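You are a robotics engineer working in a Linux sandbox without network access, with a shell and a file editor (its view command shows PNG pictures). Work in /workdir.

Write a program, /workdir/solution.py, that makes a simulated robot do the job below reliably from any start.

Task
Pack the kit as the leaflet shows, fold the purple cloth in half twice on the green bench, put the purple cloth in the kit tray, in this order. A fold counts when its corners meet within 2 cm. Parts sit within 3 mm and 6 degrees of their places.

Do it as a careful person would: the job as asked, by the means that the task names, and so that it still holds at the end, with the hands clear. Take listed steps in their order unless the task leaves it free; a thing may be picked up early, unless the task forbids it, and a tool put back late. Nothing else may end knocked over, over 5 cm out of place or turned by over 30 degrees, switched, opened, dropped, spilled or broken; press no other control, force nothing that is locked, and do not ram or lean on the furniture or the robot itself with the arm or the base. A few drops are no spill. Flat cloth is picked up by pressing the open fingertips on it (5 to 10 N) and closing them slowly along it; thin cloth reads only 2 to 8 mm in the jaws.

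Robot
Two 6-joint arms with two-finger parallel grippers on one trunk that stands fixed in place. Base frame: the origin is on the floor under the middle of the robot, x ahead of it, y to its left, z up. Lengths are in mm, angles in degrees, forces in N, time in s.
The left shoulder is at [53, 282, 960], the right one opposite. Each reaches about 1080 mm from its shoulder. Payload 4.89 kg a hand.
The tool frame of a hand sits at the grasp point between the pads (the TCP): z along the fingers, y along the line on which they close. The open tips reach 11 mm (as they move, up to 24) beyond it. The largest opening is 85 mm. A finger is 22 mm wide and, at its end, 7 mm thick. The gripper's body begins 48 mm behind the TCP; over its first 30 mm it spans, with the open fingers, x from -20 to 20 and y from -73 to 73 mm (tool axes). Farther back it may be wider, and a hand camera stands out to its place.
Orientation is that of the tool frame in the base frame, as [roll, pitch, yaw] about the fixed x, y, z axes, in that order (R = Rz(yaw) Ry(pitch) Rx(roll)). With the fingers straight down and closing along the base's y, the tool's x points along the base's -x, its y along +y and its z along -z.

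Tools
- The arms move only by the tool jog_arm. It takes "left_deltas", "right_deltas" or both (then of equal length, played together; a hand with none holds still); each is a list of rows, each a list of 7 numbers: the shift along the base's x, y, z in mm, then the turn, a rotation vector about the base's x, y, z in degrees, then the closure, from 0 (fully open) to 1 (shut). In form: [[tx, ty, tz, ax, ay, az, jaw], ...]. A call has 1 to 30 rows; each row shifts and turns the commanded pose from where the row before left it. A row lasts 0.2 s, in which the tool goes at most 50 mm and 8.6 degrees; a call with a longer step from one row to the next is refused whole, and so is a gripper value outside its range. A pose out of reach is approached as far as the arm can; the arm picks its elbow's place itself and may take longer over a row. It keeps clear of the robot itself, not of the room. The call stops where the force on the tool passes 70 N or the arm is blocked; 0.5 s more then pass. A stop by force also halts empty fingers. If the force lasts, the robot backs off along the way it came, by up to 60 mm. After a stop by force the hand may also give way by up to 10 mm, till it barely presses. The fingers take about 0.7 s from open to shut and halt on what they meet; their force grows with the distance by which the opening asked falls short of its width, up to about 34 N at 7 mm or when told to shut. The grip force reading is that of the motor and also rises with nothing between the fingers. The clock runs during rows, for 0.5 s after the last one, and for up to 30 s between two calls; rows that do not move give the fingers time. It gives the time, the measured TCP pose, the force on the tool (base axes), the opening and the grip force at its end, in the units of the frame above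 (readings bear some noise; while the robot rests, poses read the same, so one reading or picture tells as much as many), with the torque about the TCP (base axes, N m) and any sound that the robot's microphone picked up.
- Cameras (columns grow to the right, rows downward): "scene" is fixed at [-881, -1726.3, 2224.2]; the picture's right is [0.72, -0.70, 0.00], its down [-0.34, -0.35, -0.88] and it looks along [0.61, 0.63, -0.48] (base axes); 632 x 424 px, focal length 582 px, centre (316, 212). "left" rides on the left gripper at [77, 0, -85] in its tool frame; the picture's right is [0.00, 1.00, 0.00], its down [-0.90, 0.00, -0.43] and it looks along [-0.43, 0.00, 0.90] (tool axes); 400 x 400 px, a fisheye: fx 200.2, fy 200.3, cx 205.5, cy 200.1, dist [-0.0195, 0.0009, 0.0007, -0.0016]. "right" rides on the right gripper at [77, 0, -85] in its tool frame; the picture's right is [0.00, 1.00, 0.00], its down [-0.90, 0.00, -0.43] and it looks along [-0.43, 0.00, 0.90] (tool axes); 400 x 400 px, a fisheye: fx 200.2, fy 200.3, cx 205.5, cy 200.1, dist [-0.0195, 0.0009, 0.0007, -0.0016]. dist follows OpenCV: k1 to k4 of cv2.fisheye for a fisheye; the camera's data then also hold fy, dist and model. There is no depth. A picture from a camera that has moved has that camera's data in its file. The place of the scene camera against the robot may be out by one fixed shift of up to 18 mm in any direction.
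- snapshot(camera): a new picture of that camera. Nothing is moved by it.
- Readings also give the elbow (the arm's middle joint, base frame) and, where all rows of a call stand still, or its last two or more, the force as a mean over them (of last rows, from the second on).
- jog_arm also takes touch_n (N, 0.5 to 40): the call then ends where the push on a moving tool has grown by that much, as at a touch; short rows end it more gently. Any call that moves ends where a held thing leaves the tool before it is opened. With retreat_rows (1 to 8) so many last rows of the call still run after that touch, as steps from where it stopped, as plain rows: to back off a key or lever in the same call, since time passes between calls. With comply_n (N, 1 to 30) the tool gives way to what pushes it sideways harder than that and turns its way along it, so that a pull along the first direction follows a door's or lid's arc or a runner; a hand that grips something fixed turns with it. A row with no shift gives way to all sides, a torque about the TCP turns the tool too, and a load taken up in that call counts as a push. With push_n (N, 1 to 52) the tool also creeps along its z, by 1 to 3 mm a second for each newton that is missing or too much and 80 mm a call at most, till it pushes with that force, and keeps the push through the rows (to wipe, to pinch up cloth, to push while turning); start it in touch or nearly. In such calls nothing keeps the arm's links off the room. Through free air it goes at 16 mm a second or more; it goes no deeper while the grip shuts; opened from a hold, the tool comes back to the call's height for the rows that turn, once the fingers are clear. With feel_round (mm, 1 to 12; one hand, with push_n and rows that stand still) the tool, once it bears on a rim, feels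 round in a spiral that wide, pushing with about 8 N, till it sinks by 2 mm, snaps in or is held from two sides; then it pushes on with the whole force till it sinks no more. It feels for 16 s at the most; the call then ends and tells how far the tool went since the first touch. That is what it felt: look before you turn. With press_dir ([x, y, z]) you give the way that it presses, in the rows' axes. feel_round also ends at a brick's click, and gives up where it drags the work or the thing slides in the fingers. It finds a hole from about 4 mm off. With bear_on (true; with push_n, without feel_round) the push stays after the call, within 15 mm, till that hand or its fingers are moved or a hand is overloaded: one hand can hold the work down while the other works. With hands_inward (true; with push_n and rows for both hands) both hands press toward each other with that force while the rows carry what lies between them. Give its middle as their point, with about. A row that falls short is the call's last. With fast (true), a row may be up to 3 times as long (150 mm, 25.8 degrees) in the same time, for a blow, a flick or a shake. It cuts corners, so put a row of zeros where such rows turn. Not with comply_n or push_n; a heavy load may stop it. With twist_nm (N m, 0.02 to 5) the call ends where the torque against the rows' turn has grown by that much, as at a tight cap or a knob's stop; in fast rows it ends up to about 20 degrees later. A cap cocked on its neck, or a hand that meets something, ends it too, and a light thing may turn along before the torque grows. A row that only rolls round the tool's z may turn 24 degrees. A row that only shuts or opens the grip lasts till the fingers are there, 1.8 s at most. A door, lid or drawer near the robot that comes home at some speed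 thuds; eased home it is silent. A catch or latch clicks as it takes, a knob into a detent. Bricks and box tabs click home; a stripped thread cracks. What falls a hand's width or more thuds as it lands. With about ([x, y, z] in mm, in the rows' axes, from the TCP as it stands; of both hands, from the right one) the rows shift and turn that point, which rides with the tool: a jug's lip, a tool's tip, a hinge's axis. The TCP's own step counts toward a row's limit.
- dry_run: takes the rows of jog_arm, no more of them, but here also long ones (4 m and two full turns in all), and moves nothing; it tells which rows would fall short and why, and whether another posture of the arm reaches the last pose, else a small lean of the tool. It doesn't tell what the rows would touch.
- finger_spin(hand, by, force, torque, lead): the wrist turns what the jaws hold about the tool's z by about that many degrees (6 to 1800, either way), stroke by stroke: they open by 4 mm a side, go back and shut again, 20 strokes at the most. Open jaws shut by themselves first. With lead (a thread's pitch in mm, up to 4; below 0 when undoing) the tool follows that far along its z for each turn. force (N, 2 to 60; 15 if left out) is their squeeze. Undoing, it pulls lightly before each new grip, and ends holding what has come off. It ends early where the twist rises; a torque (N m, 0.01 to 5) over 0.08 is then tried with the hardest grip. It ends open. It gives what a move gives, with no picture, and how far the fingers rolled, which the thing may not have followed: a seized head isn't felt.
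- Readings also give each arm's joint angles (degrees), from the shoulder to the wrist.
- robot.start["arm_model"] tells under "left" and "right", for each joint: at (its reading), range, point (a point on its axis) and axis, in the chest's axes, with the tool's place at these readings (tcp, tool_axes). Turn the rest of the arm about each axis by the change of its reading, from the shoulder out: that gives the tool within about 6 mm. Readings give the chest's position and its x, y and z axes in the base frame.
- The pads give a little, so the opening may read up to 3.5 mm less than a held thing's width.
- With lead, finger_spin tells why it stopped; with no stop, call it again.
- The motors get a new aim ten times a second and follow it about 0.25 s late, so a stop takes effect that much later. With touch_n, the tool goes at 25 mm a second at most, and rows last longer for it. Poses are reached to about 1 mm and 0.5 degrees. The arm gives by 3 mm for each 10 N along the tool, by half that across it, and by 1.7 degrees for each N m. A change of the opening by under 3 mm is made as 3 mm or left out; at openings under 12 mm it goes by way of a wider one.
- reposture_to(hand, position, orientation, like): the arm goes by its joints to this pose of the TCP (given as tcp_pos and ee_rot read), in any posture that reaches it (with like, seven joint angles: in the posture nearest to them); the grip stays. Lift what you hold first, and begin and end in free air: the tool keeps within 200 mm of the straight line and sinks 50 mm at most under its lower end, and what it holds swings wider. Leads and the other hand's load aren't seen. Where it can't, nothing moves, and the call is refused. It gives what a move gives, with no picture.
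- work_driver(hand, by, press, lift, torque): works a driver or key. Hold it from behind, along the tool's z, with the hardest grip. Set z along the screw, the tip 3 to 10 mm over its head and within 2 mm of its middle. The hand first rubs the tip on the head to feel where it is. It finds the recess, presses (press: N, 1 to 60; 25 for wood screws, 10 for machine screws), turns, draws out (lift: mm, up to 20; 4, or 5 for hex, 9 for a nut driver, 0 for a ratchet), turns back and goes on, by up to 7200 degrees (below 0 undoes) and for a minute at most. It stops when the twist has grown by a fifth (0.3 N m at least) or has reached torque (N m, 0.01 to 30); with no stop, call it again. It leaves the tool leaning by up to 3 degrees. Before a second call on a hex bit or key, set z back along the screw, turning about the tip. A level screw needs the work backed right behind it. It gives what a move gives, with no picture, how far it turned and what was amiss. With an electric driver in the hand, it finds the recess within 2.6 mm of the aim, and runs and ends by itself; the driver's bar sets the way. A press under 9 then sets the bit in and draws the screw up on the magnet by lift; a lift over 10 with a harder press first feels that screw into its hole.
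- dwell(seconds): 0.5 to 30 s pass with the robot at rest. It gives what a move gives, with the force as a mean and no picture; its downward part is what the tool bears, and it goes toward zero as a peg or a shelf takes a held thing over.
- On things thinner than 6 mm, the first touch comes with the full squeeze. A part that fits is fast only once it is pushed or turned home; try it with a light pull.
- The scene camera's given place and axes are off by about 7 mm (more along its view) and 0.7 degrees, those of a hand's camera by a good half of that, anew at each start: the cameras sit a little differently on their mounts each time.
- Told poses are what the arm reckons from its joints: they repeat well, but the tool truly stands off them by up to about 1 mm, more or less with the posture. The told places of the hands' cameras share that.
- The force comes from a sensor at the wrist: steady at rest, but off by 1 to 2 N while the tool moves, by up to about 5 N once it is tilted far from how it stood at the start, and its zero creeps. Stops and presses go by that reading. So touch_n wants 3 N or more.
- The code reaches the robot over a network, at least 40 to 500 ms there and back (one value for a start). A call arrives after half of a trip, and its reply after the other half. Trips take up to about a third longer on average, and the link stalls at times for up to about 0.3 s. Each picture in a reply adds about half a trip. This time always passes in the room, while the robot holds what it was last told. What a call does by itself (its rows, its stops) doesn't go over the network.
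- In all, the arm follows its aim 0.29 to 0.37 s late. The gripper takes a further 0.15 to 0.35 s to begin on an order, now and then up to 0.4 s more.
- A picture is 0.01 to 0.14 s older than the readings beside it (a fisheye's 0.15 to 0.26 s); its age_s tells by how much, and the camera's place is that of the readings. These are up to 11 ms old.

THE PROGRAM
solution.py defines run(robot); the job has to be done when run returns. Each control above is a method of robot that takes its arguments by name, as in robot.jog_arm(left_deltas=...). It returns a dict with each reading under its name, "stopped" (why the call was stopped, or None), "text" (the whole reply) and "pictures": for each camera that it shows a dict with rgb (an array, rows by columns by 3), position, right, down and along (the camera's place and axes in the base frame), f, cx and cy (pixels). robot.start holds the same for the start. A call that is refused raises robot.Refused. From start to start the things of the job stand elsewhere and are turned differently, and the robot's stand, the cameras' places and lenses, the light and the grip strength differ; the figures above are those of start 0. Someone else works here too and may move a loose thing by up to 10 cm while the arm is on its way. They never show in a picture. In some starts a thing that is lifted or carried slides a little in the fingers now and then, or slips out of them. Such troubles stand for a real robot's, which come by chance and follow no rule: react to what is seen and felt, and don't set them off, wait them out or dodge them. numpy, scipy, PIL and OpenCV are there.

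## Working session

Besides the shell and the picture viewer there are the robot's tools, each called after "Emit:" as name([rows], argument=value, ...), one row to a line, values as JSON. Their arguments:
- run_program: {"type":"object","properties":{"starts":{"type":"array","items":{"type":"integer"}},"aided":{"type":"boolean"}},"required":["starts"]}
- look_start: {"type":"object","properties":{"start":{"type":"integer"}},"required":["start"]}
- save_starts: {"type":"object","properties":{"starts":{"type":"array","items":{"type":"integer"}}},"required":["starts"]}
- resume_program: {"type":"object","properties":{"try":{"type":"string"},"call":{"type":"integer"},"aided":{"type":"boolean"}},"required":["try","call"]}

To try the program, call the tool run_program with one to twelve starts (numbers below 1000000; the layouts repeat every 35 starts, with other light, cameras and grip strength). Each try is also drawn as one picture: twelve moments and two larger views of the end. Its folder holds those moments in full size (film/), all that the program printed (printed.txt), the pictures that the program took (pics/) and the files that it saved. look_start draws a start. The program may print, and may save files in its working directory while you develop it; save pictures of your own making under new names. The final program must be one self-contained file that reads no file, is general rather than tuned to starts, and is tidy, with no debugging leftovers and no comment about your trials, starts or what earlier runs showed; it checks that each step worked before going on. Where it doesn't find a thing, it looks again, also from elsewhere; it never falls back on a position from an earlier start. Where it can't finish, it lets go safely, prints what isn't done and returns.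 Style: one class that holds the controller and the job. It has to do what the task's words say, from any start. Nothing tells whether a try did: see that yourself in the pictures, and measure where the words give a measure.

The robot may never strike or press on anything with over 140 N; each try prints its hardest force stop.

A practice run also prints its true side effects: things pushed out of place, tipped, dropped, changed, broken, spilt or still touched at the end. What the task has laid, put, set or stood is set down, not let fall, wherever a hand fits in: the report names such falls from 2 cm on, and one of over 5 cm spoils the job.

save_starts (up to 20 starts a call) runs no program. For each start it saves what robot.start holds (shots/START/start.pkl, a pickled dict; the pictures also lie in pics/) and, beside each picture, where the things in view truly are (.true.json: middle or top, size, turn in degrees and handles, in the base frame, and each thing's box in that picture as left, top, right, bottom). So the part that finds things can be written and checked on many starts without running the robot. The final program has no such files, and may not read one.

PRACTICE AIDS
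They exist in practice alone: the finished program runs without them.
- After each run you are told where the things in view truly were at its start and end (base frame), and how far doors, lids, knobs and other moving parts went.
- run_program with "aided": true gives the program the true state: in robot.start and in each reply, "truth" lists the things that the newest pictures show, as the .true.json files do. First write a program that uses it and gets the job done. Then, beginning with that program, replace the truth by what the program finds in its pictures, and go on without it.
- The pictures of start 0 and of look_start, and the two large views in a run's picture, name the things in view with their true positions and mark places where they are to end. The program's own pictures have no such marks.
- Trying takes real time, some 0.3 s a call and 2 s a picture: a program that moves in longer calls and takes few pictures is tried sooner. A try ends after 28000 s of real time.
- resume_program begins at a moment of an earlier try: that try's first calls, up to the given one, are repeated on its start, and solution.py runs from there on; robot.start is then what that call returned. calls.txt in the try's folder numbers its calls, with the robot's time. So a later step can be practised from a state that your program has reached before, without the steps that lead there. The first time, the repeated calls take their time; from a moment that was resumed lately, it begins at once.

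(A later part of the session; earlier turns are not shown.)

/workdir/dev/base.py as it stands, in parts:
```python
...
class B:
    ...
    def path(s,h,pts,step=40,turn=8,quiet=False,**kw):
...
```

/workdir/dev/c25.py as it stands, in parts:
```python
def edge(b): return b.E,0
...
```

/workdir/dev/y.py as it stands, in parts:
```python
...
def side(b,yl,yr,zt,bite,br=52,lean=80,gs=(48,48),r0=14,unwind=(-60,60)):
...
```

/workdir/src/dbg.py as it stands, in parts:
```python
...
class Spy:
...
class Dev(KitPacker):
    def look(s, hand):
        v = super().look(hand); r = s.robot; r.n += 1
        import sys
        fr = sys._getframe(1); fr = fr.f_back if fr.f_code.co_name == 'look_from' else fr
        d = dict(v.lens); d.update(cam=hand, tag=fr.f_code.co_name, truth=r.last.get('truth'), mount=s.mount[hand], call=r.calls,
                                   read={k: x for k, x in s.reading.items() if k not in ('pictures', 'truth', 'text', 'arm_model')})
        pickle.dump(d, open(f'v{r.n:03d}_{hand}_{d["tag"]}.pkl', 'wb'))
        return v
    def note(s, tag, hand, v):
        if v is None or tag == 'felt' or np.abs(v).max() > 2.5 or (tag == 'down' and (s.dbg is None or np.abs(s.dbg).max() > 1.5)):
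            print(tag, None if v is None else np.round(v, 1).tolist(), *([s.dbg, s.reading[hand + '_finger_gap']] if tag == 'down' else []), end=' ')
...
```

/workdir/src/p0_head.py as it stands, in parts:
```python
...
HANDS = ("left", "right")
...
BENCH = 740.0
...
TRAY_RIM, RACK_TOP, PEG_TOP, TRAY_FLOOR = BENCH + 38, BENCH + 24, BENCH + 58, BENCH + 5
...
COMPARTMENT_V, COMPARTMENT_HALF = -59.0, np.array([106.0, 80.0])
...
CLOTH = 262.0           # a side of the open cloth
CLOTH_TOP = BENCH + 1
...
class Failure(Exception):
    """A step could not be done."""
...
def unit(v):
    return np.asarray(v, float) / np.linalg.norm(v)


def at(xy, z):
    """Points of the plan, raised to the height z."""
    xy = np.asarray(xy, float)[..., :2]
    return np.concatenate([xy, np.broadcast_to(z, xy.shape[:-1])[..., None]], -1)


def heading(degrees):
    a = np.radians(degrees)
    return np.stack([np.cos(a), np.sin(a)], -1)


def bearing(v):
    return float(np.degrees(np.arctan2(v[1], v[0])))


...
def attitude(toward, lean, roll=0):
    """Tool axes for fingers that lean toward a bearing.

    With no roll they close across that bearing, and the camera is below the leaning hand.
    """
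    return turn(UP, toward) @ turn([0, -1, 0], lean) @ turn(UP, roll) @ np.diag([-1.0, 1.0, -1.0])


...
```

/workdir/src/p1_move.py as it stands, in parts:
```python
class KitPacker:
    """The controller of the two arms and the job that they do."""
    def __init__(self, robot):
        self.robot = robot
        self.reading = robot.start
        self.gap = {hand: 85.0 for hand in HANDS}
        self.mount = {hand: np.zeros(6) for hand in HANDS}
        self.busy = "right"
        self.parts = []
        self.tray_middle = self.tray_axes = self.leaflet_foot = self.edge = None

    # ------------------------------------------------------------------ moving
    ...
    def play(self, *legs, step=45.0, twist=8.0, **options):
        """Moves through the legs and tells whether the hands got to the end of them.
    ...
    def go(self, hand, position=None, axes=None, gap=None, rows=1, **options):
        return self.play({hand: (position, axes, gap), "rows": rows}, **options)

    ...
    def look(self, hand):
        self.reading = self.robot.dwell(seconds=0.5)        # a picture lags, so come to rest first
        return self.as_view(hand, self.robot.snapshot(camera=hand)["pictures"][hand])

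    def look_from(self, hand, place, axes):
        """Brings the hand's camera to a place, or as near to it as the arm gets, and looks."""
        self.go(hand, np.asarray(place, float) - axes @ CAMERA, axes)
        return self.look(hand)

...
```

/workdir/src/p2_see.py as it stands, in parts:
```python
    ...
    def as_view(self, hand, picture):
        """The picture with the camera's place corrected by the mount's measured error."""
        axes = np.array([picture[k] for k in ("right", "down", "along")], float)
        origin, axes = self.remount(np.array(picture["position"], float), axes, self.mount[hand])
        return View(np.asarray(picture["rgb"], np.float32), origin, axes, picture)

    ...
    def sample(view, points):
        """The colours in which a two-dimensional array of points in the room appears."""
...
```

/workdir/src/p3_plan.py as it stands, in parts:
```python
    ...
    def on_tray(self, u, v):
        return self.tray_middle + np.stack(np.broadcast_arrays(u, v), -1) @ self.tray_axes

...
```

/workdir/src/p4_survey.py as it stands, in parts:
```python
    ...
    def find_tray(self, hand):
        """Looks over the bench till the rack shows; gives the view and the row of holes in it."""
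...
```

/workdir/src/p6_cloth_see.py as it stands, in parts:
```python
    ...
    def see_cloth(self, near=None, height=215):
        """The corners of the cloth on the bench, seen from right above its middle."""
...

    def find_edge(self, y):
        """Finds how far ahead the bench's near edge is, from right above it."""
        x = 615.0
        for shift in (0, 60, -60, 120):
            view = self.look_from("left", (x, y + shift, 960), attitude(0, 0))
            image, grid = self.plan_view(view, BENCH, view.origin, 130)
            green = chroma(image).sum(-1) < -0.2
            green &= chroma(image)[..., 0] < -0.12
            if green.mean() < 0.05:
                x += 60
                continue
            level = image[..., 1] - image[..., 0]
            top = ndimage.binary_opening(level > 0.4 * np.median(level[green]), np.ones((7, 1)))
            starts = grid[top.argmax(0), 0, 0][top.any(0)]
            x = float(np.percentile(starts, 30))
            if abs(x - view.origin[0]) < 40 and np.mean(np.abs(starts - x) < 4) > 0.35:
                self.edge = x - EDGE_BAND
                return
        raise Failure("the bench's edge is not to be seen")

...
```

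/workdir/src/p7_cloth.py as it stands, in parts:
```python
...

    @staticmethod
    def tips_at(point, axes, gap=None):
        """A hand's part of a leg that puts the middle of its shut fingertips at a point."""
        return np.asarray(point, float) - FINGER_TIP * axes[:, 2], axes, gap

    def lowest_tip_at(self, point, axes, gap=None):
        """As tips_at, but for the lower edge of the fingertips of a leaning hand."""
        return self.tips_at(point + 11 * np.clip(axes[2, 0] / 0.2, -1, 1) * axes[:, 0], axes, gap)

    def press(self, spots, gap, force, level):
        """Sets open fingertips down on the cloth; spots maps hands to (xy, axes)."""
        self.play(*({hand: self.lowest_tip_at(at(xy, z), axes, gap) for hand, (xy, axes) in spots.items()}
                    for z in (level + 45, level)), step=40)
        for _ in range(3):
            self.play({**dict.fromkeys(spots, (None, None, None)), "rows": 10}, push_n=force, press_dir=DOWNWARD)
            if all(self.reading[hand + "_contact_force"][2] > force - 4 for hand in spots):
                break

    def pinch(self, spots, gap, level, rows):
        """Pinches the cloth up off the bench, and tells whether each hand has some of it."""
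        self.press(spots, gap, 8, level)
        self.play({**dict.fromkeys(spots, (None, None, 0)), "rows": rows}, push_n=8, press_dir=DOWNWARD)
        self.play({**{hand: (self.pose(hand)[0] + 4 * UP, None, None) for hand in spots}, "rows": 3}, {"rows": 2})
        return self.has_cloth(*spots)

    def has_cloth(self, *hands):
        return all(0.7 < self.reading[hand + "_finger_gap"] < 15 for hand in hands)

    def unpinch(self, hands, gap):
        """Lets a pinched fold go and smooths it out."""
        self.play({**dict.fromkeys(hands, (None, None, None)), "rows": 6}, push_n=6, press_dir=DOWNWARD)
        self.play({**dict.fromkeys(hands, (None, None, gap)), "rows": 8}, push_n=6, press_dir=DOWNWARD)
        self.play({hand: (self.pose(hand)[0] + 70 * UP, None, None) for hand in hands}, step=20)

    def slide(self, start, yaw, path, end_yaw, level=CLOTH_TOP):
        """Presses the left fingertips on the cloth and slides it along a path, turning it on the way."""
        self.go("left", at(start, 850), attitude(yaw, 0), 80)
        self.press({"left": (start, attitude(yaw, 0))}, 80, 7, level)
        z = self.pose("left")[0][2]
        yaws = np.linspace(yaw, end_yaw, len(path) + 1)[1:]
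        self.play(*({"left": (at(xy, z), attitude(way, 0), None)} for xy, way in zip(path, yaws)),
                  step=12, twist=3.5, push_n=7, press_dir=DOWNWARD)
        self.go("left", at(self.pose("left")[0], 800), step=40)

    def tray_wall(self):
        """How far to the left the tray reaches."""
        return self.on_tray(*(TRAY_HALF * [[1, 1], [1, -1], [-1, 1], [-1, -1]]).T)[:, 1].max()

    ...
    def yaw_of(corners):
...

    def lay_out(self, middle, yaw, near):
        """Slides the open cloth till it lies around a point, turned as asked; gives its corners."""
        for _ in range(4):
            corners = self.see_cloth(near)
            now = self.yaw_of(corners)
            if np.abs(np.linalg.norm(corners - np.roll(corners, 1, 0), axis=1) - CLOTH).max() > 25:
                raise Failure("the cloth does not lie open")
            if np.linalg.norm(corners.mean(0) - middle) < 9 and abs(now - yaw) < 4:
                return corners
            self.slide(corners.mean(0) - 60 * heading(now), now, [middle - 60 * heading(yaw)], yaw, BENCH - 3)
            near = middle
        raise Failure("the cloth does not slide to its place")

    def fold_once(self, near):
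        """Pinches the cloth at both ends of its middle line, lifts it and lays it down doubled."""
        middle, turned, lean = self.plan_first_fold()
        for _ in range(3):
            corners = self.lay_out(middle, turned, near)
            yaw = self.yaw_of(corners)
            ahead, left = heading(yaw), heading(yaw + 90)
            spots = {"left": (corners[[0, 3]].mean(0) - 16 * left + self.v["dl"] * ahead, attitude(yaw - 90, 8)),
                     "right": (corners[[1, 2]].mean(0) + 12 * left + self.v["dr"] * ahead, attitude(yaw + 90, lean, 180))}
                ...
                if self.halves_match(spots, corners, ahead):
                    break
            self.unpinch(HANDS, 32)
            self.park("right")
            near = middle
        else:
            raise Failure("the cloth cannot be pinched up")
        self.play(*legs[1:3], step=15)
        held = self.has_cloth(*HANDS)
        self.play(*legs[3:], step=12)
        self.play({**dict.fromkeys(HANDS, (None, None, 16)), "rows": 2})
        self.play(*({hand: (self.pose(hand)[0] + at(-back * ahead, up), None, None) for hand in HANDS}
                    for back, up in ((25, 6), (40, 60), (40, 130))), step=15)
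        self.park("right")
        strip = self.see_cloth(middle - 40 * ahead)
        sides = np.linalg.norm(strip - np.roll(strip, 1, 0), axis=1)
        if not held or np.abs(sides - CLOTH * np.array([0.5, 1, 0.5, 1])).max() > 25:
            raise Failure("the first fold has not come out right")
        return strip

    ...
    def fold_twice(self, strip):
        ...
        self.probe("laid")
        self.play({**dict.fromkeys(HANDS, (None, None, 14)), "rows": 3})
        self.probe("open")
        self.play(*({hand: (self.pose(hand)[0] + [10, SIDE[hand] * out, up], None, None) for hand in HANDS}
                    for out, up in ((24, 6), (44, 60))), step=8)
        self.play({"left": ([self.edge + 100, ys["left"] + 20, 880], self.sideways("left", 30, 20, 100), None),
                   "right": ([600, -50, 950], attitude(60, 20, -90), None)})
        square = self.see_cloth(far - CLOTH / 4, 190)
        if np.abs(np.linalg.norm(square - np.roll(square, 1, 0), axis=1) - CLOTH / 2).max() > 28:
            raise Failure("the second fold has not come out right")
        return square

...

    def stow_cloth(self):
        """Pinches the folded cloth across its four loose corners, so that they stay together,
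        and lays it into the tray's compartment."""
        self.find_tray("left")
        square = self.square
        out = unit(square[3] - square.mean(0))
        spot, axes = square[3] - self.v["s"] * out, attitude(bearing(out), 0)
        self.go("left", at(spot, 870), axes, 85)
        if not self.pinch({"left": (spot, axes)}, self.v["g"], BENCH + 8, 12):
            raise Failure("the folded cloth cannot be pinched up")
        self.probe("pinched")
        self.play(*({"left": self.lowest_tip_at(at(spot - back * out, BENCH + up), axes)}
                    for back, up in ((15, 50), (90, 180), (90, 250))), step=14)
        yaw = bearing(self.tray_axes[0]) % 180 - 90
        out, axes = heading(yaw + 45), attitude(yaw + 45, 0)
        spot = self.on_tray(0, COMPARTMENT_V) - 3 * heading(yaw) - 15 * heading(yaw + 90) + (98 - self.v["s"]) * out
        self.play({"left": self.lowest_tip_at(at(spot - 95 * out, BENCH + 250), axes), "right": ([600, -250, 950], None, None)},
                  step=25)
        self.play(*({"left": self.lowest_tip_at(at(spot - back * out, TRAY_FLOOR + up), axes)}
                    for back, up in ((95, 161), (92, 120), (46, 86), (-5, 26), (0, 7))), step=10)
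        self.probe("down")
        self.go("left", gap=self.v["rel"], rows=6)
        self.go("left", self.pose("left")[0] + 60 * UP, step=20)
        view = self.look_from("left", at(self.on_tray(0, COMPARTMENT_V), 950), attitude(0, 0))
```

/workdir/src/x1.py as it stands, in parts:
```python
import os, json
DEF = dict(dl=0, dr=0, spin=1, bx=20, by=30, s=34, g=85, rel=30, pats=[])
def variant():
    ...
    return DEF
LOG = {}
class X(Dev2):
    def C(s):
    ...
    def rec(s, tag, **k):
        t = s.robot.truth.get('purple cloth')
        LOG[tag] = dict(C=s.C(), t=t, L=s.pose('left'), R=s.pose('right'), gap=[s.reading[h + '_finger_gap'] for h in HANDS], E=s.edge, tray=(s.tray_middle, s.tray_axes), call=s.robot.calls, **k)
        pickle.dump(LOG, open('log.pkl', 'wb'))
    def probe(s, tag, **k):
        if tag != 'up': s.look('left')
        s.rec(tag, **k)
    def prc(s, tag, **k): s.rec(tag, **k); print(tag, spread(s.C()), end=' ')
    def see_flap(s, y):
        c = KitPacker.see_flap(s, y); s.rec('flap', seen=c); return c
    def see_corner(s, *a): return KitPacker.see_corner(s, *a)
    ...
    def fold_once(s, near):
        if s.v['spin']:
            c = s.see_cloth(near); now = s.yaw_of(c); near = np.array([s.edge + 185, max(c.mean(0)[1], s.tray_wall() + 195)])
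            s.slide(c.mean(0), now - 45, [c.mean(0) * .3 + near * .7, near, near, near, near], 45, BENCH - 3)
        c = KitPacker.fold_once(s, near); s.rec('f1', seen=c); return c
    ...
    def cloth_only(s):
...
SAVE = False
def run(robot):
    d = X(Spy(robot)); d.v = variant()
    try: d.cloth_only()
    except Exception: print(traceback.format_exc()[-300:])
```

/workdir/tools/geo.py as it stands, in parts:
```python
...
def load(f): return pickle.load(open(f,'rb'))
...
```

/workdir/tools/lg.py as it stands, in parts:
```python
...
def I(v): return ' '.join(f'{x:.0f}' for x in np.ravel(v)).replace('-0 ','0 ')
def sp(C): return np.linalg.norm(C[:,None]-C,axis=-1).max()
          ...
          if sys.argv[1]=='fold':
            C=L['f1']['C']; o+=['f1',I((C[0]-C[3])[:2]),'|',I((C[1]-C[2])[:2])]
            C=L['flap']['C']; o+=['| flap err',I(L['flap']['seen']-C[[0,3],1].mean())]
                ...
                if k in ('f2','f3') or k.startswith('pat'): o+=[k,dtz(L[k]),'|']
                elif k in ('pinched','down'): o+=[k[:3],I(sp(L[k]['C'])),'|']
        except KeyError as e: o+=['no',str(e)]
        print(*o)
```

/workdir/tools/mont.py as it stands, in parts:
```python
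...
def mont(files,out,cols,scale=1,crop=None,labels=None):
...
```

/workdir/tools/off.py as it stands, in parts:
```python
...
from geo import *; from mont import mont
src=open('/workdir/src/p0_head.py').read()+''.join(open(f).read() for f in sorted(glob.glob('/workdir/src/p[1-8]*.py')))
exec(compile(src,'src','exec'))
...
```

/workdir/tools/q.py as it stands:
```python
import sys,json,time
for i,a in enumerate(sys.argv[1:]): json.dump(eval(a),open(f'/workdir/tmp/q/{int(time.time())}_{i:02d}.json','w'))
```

```bash
cd /workdir; cp src/p7_cloth.py tmp/p7_straddle.py; python - <<'E'
s=open('src/p7_cloth.py').read()
i=s.index('    def stow_cloth(self):')
s=s[:i]+'''    def offer_corner(self, square):
        """Turns the folded cloth and slides it till its loose corners stick out over the bench's edge."""
        v = self.v
        middle, out = square.mean(0), square[3] - square.mean(0)
        spin = v["way"] - bearing(out)
        corner = np.array([self.edge - v["oh"], max(middle[1], self.tray_wall() + 150) + 60])
        end = corner - np.linalg.norm(out) * heading(v["way"])
        free = np.array([middle[0], end[1]])
        self.slide(middle, -spin / 2, [free, free, free], spin / 2)
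        square = self.see_cloth(free, 190)
        self.probe("spun")
        middle = square.mean(0)
        out = max(square - middle, key=lambda way: way @ heading(v["way"]))
        end = corner - np.linalg.norm(out) * heading(v["way"])
        self.slide(middle, 0, [end], v["way"] - bearing(out) % 360)
        view = self.look_from("left", at(corner, 900), attitude(0, 0))
        self.probe("edge", want=corner)
        return corner

    def take_corner(self, corner):
        v = self.v
        axes = attitude(v["br"], v["lean"], 90)
        x = self.edge - 2 - 11 * abs(heading(v["br"])[1])
        tip = corner + (x - corner[0]) / heading(v["br"])[0] * heading(v["br"])

        def leg(back, z, gap):
            return {"left": self.tips_at(at(tip - back * heading(v["br"]), z), axes, gap)}

        self.play({"left": (at(tip - 90 * heading(v["br"]), 860), attitude(v["br"], 30, 45), v["g"])},
                  leg(70, BENCH + 40, None), leg(55, BENCH + v["z"], None), step=30)
        self.probe("before")
        self.play(leg(0, BENCH + v["z"], None), step=10)
        self.probe("in")
        self.play({**leg(0, BENCH + 4, v["shut"]), "rows": 8}, {"rows": 3})
        self.probe("pinched")
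        return tip

    def stow_cloth(self):
        """Takes the folded cloth by its four loose corners, so that they stay together,
        and lays it into the tray's compartment."""
        v = self.v
        self.find_tray("left")
        tip = self.take_corner(self.offer_corner(self.square))
        ahead = heading(v["br"])
        self.play(*({"left": self.tips_at(at(tip + forward * ahead, BENCH + up), attitude(v["br"], lean, 90))}
                    for forward, up, lean in ((5, 35, 60), (50, 110, 25), (85, 175, 5), (85, 240, 0))), step=14)
        self.probe("hang")
        yaw = bearing(self.tray_axes[0]) % 180 - 90
        ahead = heading(yaw - 45)
        spot = self.on_tray(0, COMPARTMENT_V) - 20 * heading(yaw + 90) - 70 * ahead

        def leg(forward, up, lean):
            return {"left": self.tips_at(at(spot + forward * ahead, TRAY_FLOOR + up), attitude(yaw - 45, lean, 90))}

        self.play({**leg(105, 240, 0), "right": ([600, -250, 950], None, None)}, step=25)
        self.play(leg(105, 160, 0), leg(98, 120, 8), leg(50, 84, 18), leg(-5, 26, v["L"]), leg(0, v["zl"], v["L"]), step=10)
        self.probe("down")
        self.go("left", gap=v["rel"], rows=5)
        self.probe("open2")
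        self.play(*(leg(-back, v["zl"] + up, v["L"]) for back, up in v["wd"]), step=8)
        view = self.look_from("left", at(self.on_tray(0, COMPARTMENT_V), 950), attitude(0, 0))
'''
open('src/p7_cloth.py','w').write(s)
s=open('src/x1.py').read()
s=s.replace("s=34, g=85, rel=30, pats=[])","pats=[], way=150, oh=28, br=-50, lean=78, g=44, z=-6, shut=0, L=28, zl=10, rel=24, wd=[(14, 22), (24, 60)], spy=0)")
s=s.replace("""        if tag != 'up': s.look('left')
""","""        if tag != 'up': s.look('left')
        if s.v['spy'] and tag in ('edge', 'in', 'pinched', 'hang'):
            if tag == 'edge': c = at(k['want'], 745); s.go('right', c + [-70, -150, 60], attitude(60, 62, 180), 85)
            s.look('right')
""")
s=s[:s.index('def run(robot):')]+'''def resumed(d, robot):
    import glob
    for f in glob.glob('/workdir/runs/05[4-9]_*/log.pkl') + glob.glob('/workdir/runs/0[6-9]*/log.pkl'):
        L = pickle.load(open(f, 'rb'))
        if 'f2' in L and 'seen' in L['f2'] and np.allclose(L['f2']['L'][0], robot.start['left_tcp_pos'], atol=0.3):
            g = L['f2']; d.edge = g['E']; d.tray_middle, d.tray_axes = g['tray']; d.square = g['seen']; d.leaflet_foot = 980
            d.mount['left'] = g.get('mount') if 'mount' in g else pickle.load(open(sorted(glob.glob(f[:-7] + 'v*see_cloth.pkl'))[-1], 'rb'))['mount']
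            d.gap = {h: min(85, robot.start[h + '_finger_gap']) for h in HANDS}; LOG['v'] = d.v; LOG['f2'] = {k: x for k, x in g.items() if k != 'seen'}
            return True
def run(robot):
    d = X(Spy(robot)); d.v = variant()
    try:
        if robot.start['time'] < 1: d.cloth_only()
        else: assert resumed(d, robot); d.stow_cloth(); d.prc('f3')
    except Exception: print(traceback.format_exc()[-300:])
'''
s=s.replace("call=s.robot.calls, **k)","call=s.robot.calls, mount=s.mount['left'], **k)")
open('src/x1.py','w').write(s)
s=open('tools/lg.py').read()
s=s.replace("elif k in ('pinched','down'): o+=[k[:3],I(sp(L[k]['C'])),'|']","elif k in ('spun','hang','down','open2'): o+=[k[:3],I(sp(L[k]['C'])),'|']\n                elif k in ('edge','in','pinched'): g=L[k]; C=g['C']; o+=[k[:3],I(sp(C)),'at',I(C.mean(0)-(np.r_[g['want'],740] if k=='edge' else tip(g['L']))),*(['gap',f\"{g['gap'][0]:.1f}\"] if k=='pinched' else []),'|']")
open('tools/lg.py','w').write(s)
E
./build.sh src/dbg.py src/x1.py; ls tmp/q; python tools/q.py "dict(spy=1)"; cat tools/va.py; sed -n 100,106p runs/054_start8/calls.txt
```

```text
1388 solution.py
import sys,glob; sys.path[:0]=['/workdir/tools']
from geo import *; from mont import mont
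# va.py dir cols scale [tags] : all pictures of a try
ims=[];labs=[]
for f in sorted(glob.glob(f'/workdir/runs/{sys.argv[1]}/v*.pkl')):
    if sys.argv[4:] and not any(t in f for t in sys.argv[4:]): continue
    p=load(f); im=p['rgb']
    if p['cam']=='scene':
        c=project(p,[680,330,780]).astype(int); im=cv2.resize(im[c[1]-45:c[1]+45,c[0]-45:c[0]+45],(400,400),interpolation=cv2.INTER_CUBIC)
    ims.append(im); labs.append(f.split('/')[-1][1:-4])
mont(ims,'/workdir/tmp/a.png',int(sys.argv[2]),float(sys.argv[3]),labels=labs)
100 225.0 s jog_arm
101 226.8 s jog_arm
102 229.8 s jog_arm
103 231.1 s dwell
104 231.4 s snapshot
105 233.9 s jog_arm
106 235.1 s dwell
```

Emit:
resume_program(try="054_start8", call=103, aided=true)

```text
start 8: the program ran to its end; ended at 328 s after 58 calls; force stops 0; side effects: none; picture: runs/055_start8/film.png
truly, at the start (base frame, mm): kit tray middle [781.0, 61.0, 769.0], turned -91.0 degrees; short black spool middle [764.0, -240.0, 766.0], turned 116.0 degrees; short red spool middle [798.0, -104.0, 766.0], turned 16.0 degrees; short teal spool middle [669.0, -225.0, 766.0], turned 117.0 degrees; short purple spool middle [672.0, -334.0, 766.0], turned 88.0 degrees; short white spool middle [890.0, -168.0, 766.0], turned -74.0 degrees; yellow bead tube middle [719.0, -325.0, 768.0], turned 85.0 degrees; pink bead tube middle [872.0, -106.0, 768.0], turned -141.0 degrees; blue bead tube middle [799.0, -158.0, 768.0], turned -10.0 degrees; orange bead tube middle [688.0, -98.0, 768.0], turned -77.0 degrees; green bead tube middle [789.0, -343.0, 768.0], turned 167.0 degrees; purple cloth middle [849.0, 367.0, 741.0], its own corners [[759.0, 540.0, 741.0], [679.0, 293.0, 741.0], [928.0, 205.0, 741.0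], [1009.0, 452.0, 741.0]], 100% lying open; green bench top [875.0, 260.0, 740.0], turned -90.0 degrees; kit tray top [722.0, 62.0, 745.0], turned -91.0 degrees
truly, at the end (base frame, mm): kit tray middle [779.0, 62.0, 769.0], turned -91.0 degrees; short black spool middle [764.0, -240.0, 766.0], turned 116.0 degrees; short red spool middle [798.0, -104.0, 766.0], turned 16.0 degrees; short teal spool middle [669.0, -225.0, 766.0], turned 117.0 degrees; short purple spool middle [672.0, -334.0, 766.0], turned 88.0 degrees; short white spool middle [890.0, -168.0, 766.0], turned -74.0 degrees; yellow bead tube middle [719.0, -325.0, 768.0], turned 85.0 degrees; pink bead tube middle [872.0, -106.0, 768.0], turned -141.0 degrees; blue bead tube middle [799.0, -158.0, 768.0], turned -10.0 degrees; orange bead tube middle [688.0, -98.0, 768.0], turned -77.0 degrees; green bead tube middle [789.0, -343.0, 768.0], turned 167.0 degrees; purple cloth middle [716.0, 69.0, 751.0], its own corners [[655.0, 121.0, 747.0], [665.0, 112.0, 748.0], [660.0, 117.0, 750.0], [652.0, 106.0, 746.0]], 24% lying open; green bench top [875.0, 260.0, 740.0], turned -90.0 degrees; kit tray top [720.0, 62.0, 745.0], turned -91.0 degrees; class kit leaflet middle [1044.0, -106.0, 873.0], turned -89.0 degrees
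f3 15 f3 15
```

```bash
cd /workdir; python tools/lg.py carry 055; python tools/va.py 055_start8 5 0.8
```

```text
055_8 {} f2 10 D[3 1 -6 1] T[3 -6 0 4] z[2 0 1 2] | spu 10 | edg 12 at 10 -2 -4 | in 12 at -8 19 2 | pin 12 at -9 19 4 gap 2.8 | han 12 | dow 13 | ope 20 | f3 15 D[0 7 -7 0] T[10 -4 -3 -4] z[0 1 2 4] |
```

View /workdir/tmp/a.png

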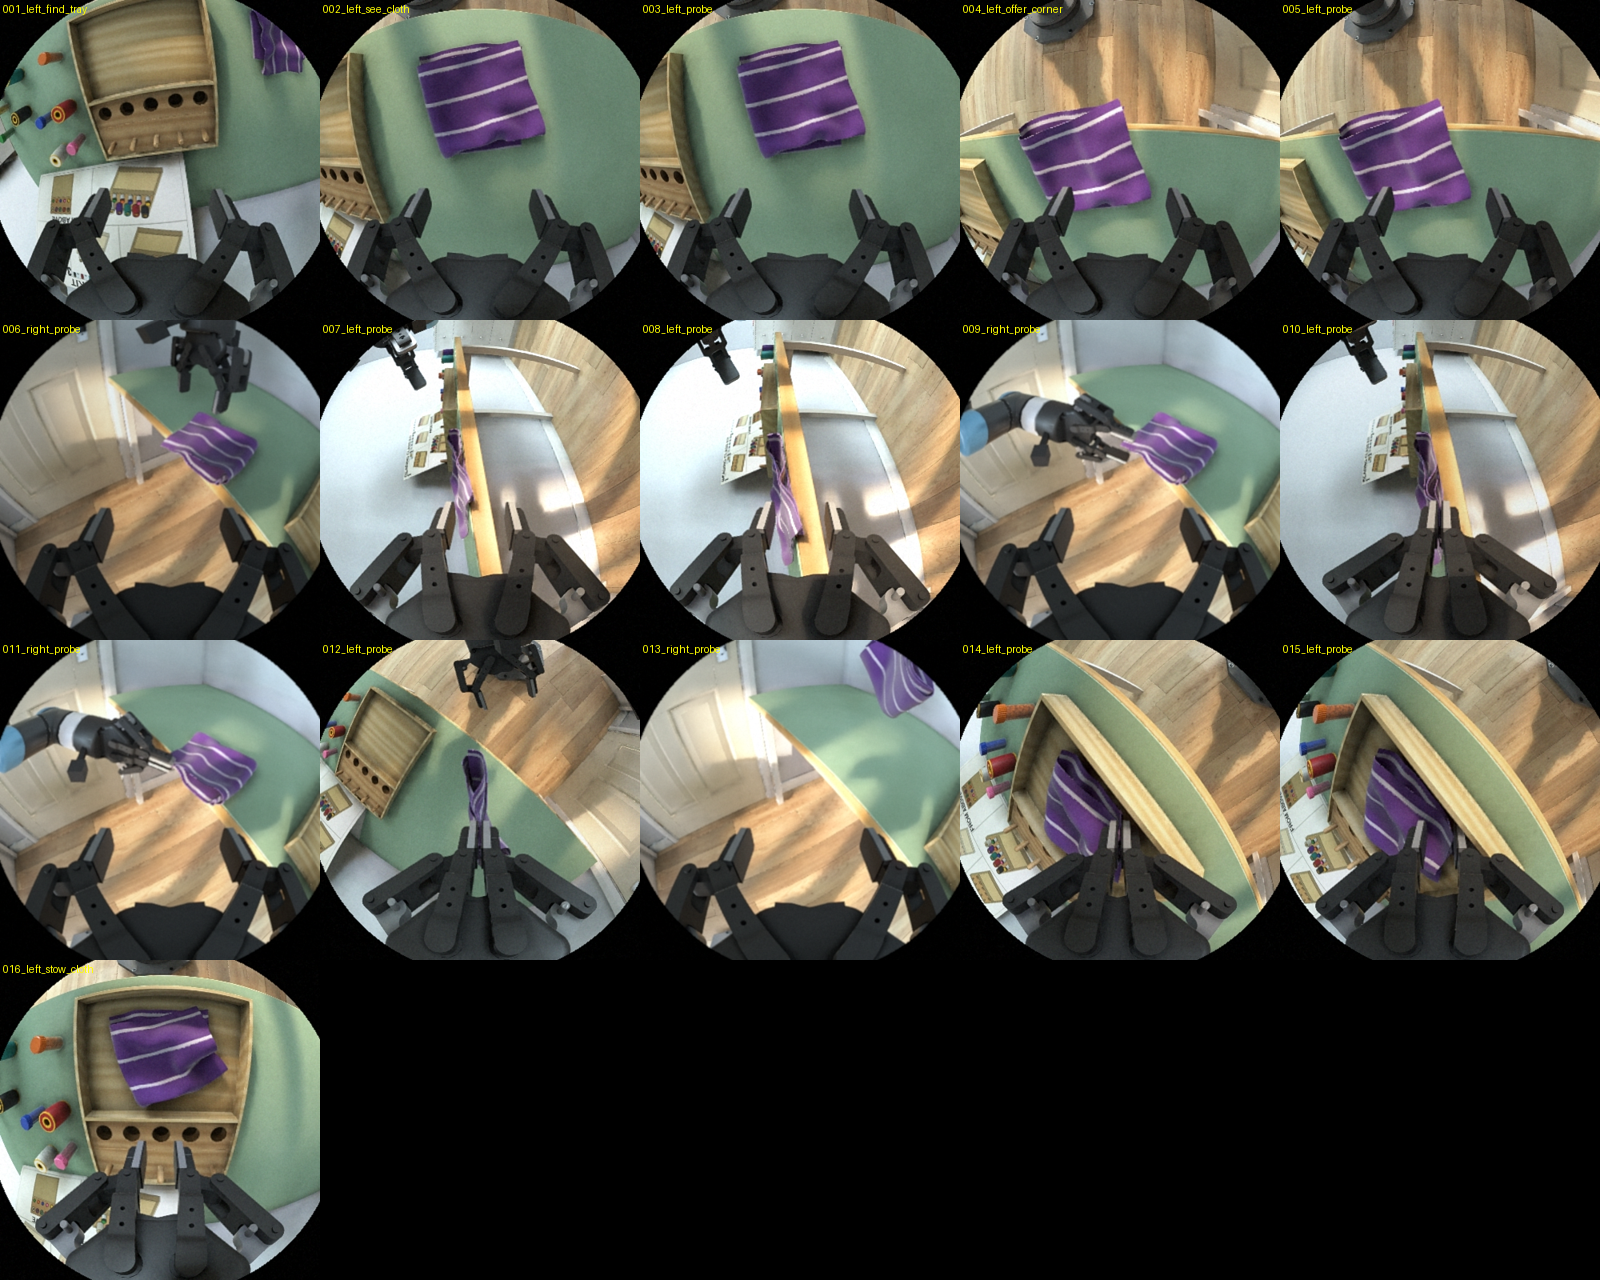

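```bash
cd /workdir; cat runs/054_start6/printed.txt runs/054_start10/printed.txt | tail; python - <<'E'
import sys,glob; sys.path[:0]=['/workdir/tools']
from geo import *; from mont import mont
ims=[];labs=[]
for r in ('054_start6','054_start10'):
  for f in sorted(glob.glob(f'/workdir/runs/{r}/v*see_cloth.pkl')):
    p=load(f); ims.append(p['rgb']); labs.append(r[4:]+f.split('/')[-1][:4])
    t=[t for t in p['truth'] if t['name']=='purple cloth']; print(labs[-1],t and (t[0]['own_corners'],t[0]['lies_open'],t[0]['top_z']))
mont(ims,'/workdir/tmp/a.png',4,0.9,labels=labs)
import json
for k in range(35):
    for f in glob.glob(f'/workdir/shots/{k}/*scene*.true.json')+glob.glob(f'/workdir/shots/{k}/pics/*scene*.true.json'):
        T=json.load(open(f)); T=T['things'] if isinstance(T,dict) and 'things' in T else T
        t=[t for t in T if t['name']=='purple cloth'][0]; C=np.array(t['own_corners'])[:,:2]; d=C[3]-C[0]
        print(k,C.mean(0).round(),round(np.degrees(np.arctan2(d[1],d[0]))),round(np.linalg.norm(C[0]-C[2])-np.linalg.norm(C[1]-C[3])),end=' | '); break
E
```

```text
    raise Failure("the cloth does not lie open")
<run_path>.Failure: the cloth does not lie open

  ~~~~~~~~~~~~~~^^^^^^
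  File "solution.py", line 1318, in fold_once
    c = KitPacker.fold_once(s, near); s.rec('f1', seen=c); return c
  File "solution.py", line 1052, in fold_once
    raise Failure("the first fold has not come out right")
<run_path>.Failure: the first fold has not come out right

start6v005 ([[701.0, 489.0, 741.0], [724.0, 231.0, 741.0], [986.0, 245.0, 741.0], [966.0, 504.0, 741.0]], 1.0, 748.0)
start6v007 ([[701.0, 489.0, 741.0], [724.0, 231.0, 741.0], [986.0, 245.0, 741.0], [966.0, 504.0, 741.0]], 1.0, 748.0)
start6v008 ([[680.0, 251.0, 741.0], [938.0, 231.0, 741.0], [977.0, 459.0, 741.0], [723.0, 513.0, 741.0]], 0.98, 766.0)
start10v005 ([[697.0, 511.0, 741.0], [677.0, 252.0, 741.0], [939.0, 225.0, 741.0], [960.0, 484.0, 741.0]], 1.0, 744.0)
start10v007 ([[697.0, 511.0, 741.0], [677.0, 252.0, 741.0], [939.0, 225.0, 741.0], [960.0, 484.0, 741.0]], 1.0, 744.0)
start10v008 ([[642.0, 240.0, 741.0], [901.0, 234.0, 741.0], [913.0, 496.0, 741.0], [654.0, 503.0, 741.0]], 1.0, 744.0)
start10v009 ([[601.0, 168.0, 741.0], [861.0, 178.0, 741.0], [857.0, 440.0, 741.0], [599.0, 432.0, 741.0]], 1.0, 745.0)
start10v010 ([[737.0, 153.0, 741.0], [730.0, 153.0, 741.0], [781.0, 398.0, 741.0], [771.0, 409.0, 742.0]], 0.51, 774.0)
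0 [800. 394.] -10 7 | 1 [838. 410.] 5 8 | 2 [841. 420.] -8 9 | 3 [826. 394.] 15 8 | 4 [790. 446.] 4 10 | 5 [774. 451.] -2 10 | 6 [844. 367.] 3 10 | 7 [862. 358.] -17 9 | 8 [844. 372.] -19 9 | 9 [818. 415.] 6 9 | 10 [818. 368.] -6 9 | 11 [859. 344.] 1 8 | 12 [841. 368.] 2 8 | 13 [784. 415.] -19 8 | 14 [776. 336.] 2 8 | 15 [802. 396.] -4 10 | 16 [770. 364.] -9 11 | 17 [811. 404.] -12 9 | 18 [866. 369.] -10 7 | 19 [815. 474.] -19 8 | 20 [842. 390.] -12 8 | 21 [782. 375.] 5 9 | 22 [808. 343.] -2 9 | 23 [796. 320.] 1 9 | 24 [786. 405.] 19 7 | 25 [800. 376.] -1 9 | 26 [850. 347.] -5 7 | 27 [780. 468.] -5 9 | 28 [858. 381.] -8 8 | 29 [793. 413.] 2 8 | 30 [789. 367.] -3 6 | 31 [809. 403.] -1 8 | 32 [841. 424.] -3 10 | 33 [835. 377.] 1 9 | 34 [818. 394.] -1 7 | 
```

View /workdir/tmp/a.png

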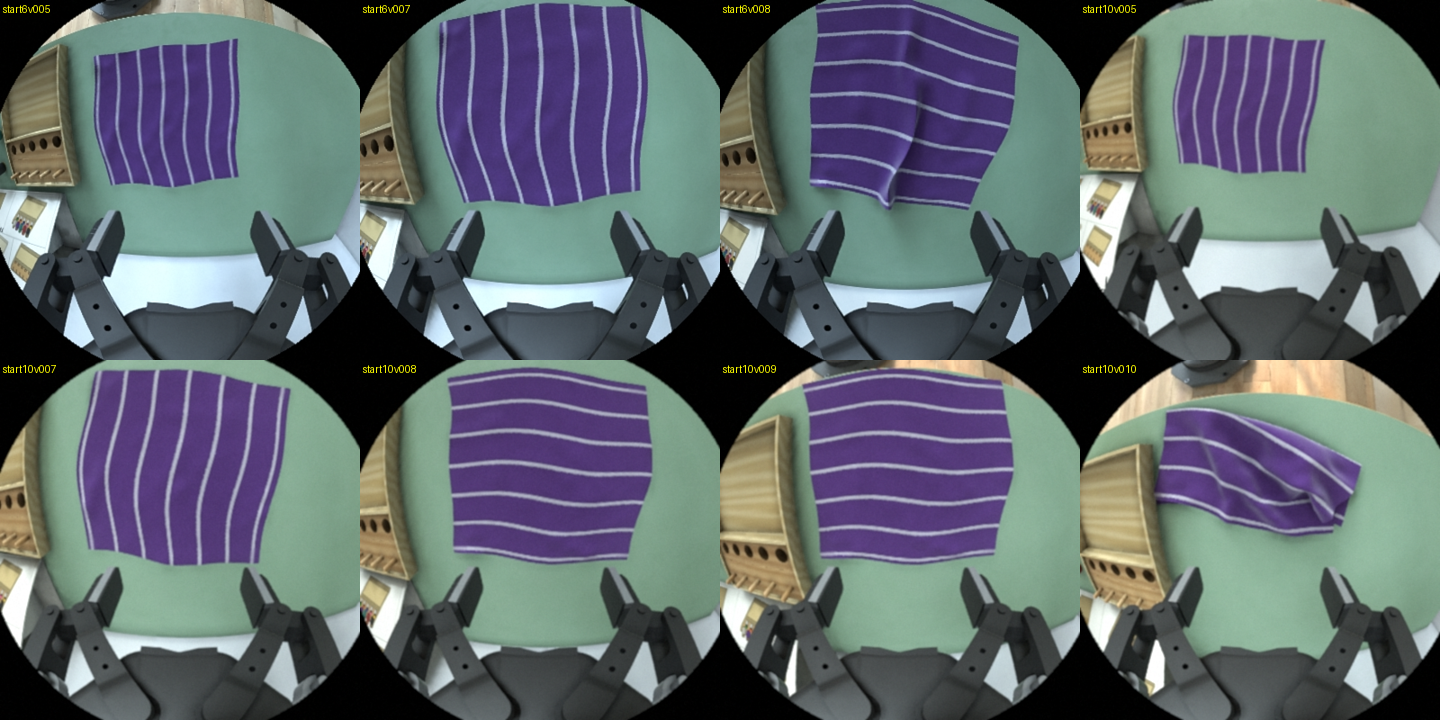

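```bash
cd /workdir; python - <<'E'
s=open('src/p7_cloth.py').read()
a=s.index('    def lay_out('); b=s.index('    def fold_once(')
s=s[:a]+'''    @staticmethod
    def sides_of(corners):
        """The lengths of the left, near, right and far side."""
        return np.linalg.norm(corners - np.roll(corners, 1, 0), axis=1)

    def pull_out(self, corners):
        """Draws a ridge out of the open cloth, by one end of the side that it has shortened."""
        sides = self.sides_of(corners)
        other, end = sorted(corners[[sides.argmin() - 1, sides.argmin()]], key=lambda xy: xy[1] - xy[0])
        start, yaw = end + 55 * unit(corners.mean(0) - end), self.yaw_of(corners)
        self.slide(start, yaw, [start + (CLOTH - sides.min() + 12) * unit(end - other)], yaw, gap=30)

    def lay_out(self, middle, yaw, near):
        """Slides the open cloth till it lies flat around a point, with its stripes along the first fold
        and turned as asked; gives its corners."""
        for _ in range(9):
            corners = self.see_cloth(near)
            near, now, sides = corners.mean(0), self.yaw_of(corners), self.sides_of(corners)
            if np.abs(sides - CLOTH).max() > 100:
                raise Failure("the cloth does not lie open")
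            if sides.min() < CLOTH - 14:
                self.note("ridge", "left", sides)
                self.pull_out(corners)
            elif not self.stripes_lie_across(corners):
                free = np.array([self.edge + 185, max(near[1], self.tray_wall() + 195)])
                self.slide(near, now - 45, [0.3 * near + 0.7 * free] + [free] * 4, 45, BENCH - 3)
                near = free
            elif np.linalg.norm(near - middle) > 9 or abs(now - yaw) > 4:
                self.slide(near - 60 * heading(now), now, [middle - 60 * heading(yaw)], yaw, BENCH - 3)
                near = middle
            else:
                return corners
        raise Failure("the cloth cannot be laid out for folding")

'''+s[b:]
s=s.replace('''    def slide(self, start, yaw, path, end_yaw, level=CLOTH_TOP):''','''    def slide(self, start, yaw, path, end_yaw, level=CLOTH_TOP, gap=80):''')
s=s.replace('''attitude(yaw, 0), 80)
        self.press({"left": (start, attitude(yaw, 0))}, 80, 7, level)''','''attitude(yaw, 0), gap)
        self.press({"left": (start, attitude(yaw, 0))}, gap, 7, level)''')
s=s.replace('''        held = self.has_cloth(*HANDS)
        self.play(*legs[3:], step=12)
''','''        self.probe("top1")
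        self.play(*legs[3:], step=12)
        self.probe("down1")
''')
s=s.replace('''        sides = np.linalg.norm(strip - np.roll(strip, 1, 0), axis=1)
        if not held or np.abs(sides - CLOTH * np.array([0.5, 1, 0.5, 1])).max() > 25:''','''        if np.abs(self.sides_of(strip) - CLOTH * np.array([0.5, 1, 0.5, 1])).max() > 45:''')
s=s.replace('''np.abs(np.linalg.norm(square - np.roll(square, 1, 0), axis=1) - CLOTH / 2).max() > 28''','''np.abs(self.sides_of(square) - CLOTH / 2).max() > 28''')
a=s.index('        ahead = heading(v["br"])\n')
s=s[:a]+'''        ahead, askew = heading(v["way"] - 180), v["br"] - v["way"] + 180
        self.play(*({"left": self.tips_at(at(tip + forward * ahead, BENCH + up), attitude(v["br"], lean, 90))}
                    for forward, up, lean in ((5, 35, 60), (50, 110, 25), (85, 175, 5), (85, 240, 0))), step=14)
        self.probe("hang")
        yaw = bearing(self.tray_axes[0]) % 180 - 90
        ahead, toward = heading(yaw - 45), yaw - 45 + askew
        spot = self.on_tray(0, COMPARTMENT_V) + 4 * heading(yaw) - 22 * heading(yaw + 90) - v["arm"] * ahead

        def leg(xy, up, lean):
            return {"left": self.tips_at(at(xy, TRAY_FLOOR + up), attitude(toward, lean, 90))}

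        self.play({**leg(spot + v["path"][0][0] * ahead, 240, 0), "right": ([600, -250, 950], None, None)}, step=25)
        self.play(*(leg(spot + forward * ahead, up, min(v["L"], (170 - up) * 0.25)) for forward, up in v["path"]),
                  leg(spot, v["zl"], v["L"]), step=10)
        self.probe("down")
        self.go("left", gap=v["rel"], rows=5)
        self.probe("open2")
        self.play(*(leg(spot - back * heading(toward), v["zl"] + up, v["L"]) for back, up in v["wd"]), step=6)
        view = self.look_from("left", at(self.on_tray(0, COMPARTMENT_V), 950), attitude(0, 0))
'''
open('src/p7_cloth.py','w').write(s)
s=open('src/p6_cloth_see.py').read()
s=s.replace('''    def find_edge(self, y):''','''    def stripes_lie_across(self, corners):
        """Whether the newest view shows the open cloth's stripes running from left to right."""
        share = np.linspace(0.1, 0.9, 160)[:, None]
        left, right = (corners[near] + share * (corners[far] - corners[near]) for near, far in ((0, 3), (1, 2)))
        light = self.sample(self.view, at(left[:, None] + share * (right - left)[:, None], CLOTH_TOP))[..., 1]
        return np.abs(np.diff(light, axis=0)).mean() > np.abs(np.diff(light, axis=1)).mean()

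    def find_edge(self, y):''')
open('src/p6_cloth_see.py','w').write(s)
s=open('src/p1_move.py').read()
s=s.replace('''        return self.as_view(hand, self.robot.snapshot(camera=hand)["pictures"][hand])''','''        self.view = self.as_view(hand, self.robot.snapshot(camera=hand)["pictures"][hand])
        return self.view''')
open('src/p1_move.py','w').write(s)
s=open('src/p0_head.py').read()
s=s.replace("self.leaflet_foot = self.edge = None","self.leaflet_foot = self.edge = None\n        self.view = self.square = None")
open('src/p0_head.py','w').write(s)
s=open('src/x1.py').read()
a=s.index("        if s.v['spin']:\n"); b=s.index("        c = KitPacker.fold_once")
s=s[:a]+s[b:]
s=s.replace("L=28, zl=10, rel=24, wd=[(14, 22), (24, 60)]","L=22, zl=10, rel=16, wd=[(24, 12), (30, 60)], arm=70, path=[(150, 165), (112, 148), (62, 113), (26, 74), (2, 35)]")
s=s.replace("        if tag != 'up': s.look('left')\n","        if tag not in ('up', 'top1', 'down1', 'before', 'spun', 'open') or s.v['spy']: s.look('left')\n")
open('src/x1.py','w').write(s)
s=open('tools/lg.py').read()
s=s.replace("elif k in ('spun','hang','down','open2')","elif k in ('down','open2')")
s=s.replace("            C=L['f1']['C']; o+=","            o+=['gaps',I(10*np.array(L['top1']['gap']+L['down1']['gap']))] if 'top1' in L else []\n            C=L['f1']['C']; o+=")
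s=s.replace("        except KeyError","            if 'f3' in L: g=L['f3']; m,A=g['tray']; K=(np.array(g['t']['corners'])[:,:2]-m)@A.T+[0,59]; o+=['len',I(np.linalg.norm(g['C'][:,:2].mean(0)-g['t']['centre'][:2])),'top',I(g['t']['top_z']-745),'uv',I(K.min(0)),I(K.max(0))]\n        except KeyError")
open('tools/lg.py','w').write(s)
E
./build.sh src/dbg.py src/x1.py; python tools/q.py "dict()" "dict()" "dict()" "dict(oh=36,arm=62)" "dict(oh=36,arm=62)" "dict(rel=26)" "dict(rel=26)" "dict(L=32,zl=14)" "dict(L=32,zl=14)" "dict(L=10)" "dict(L=10)" "dict()"
```

```text
1415 solution.py
```

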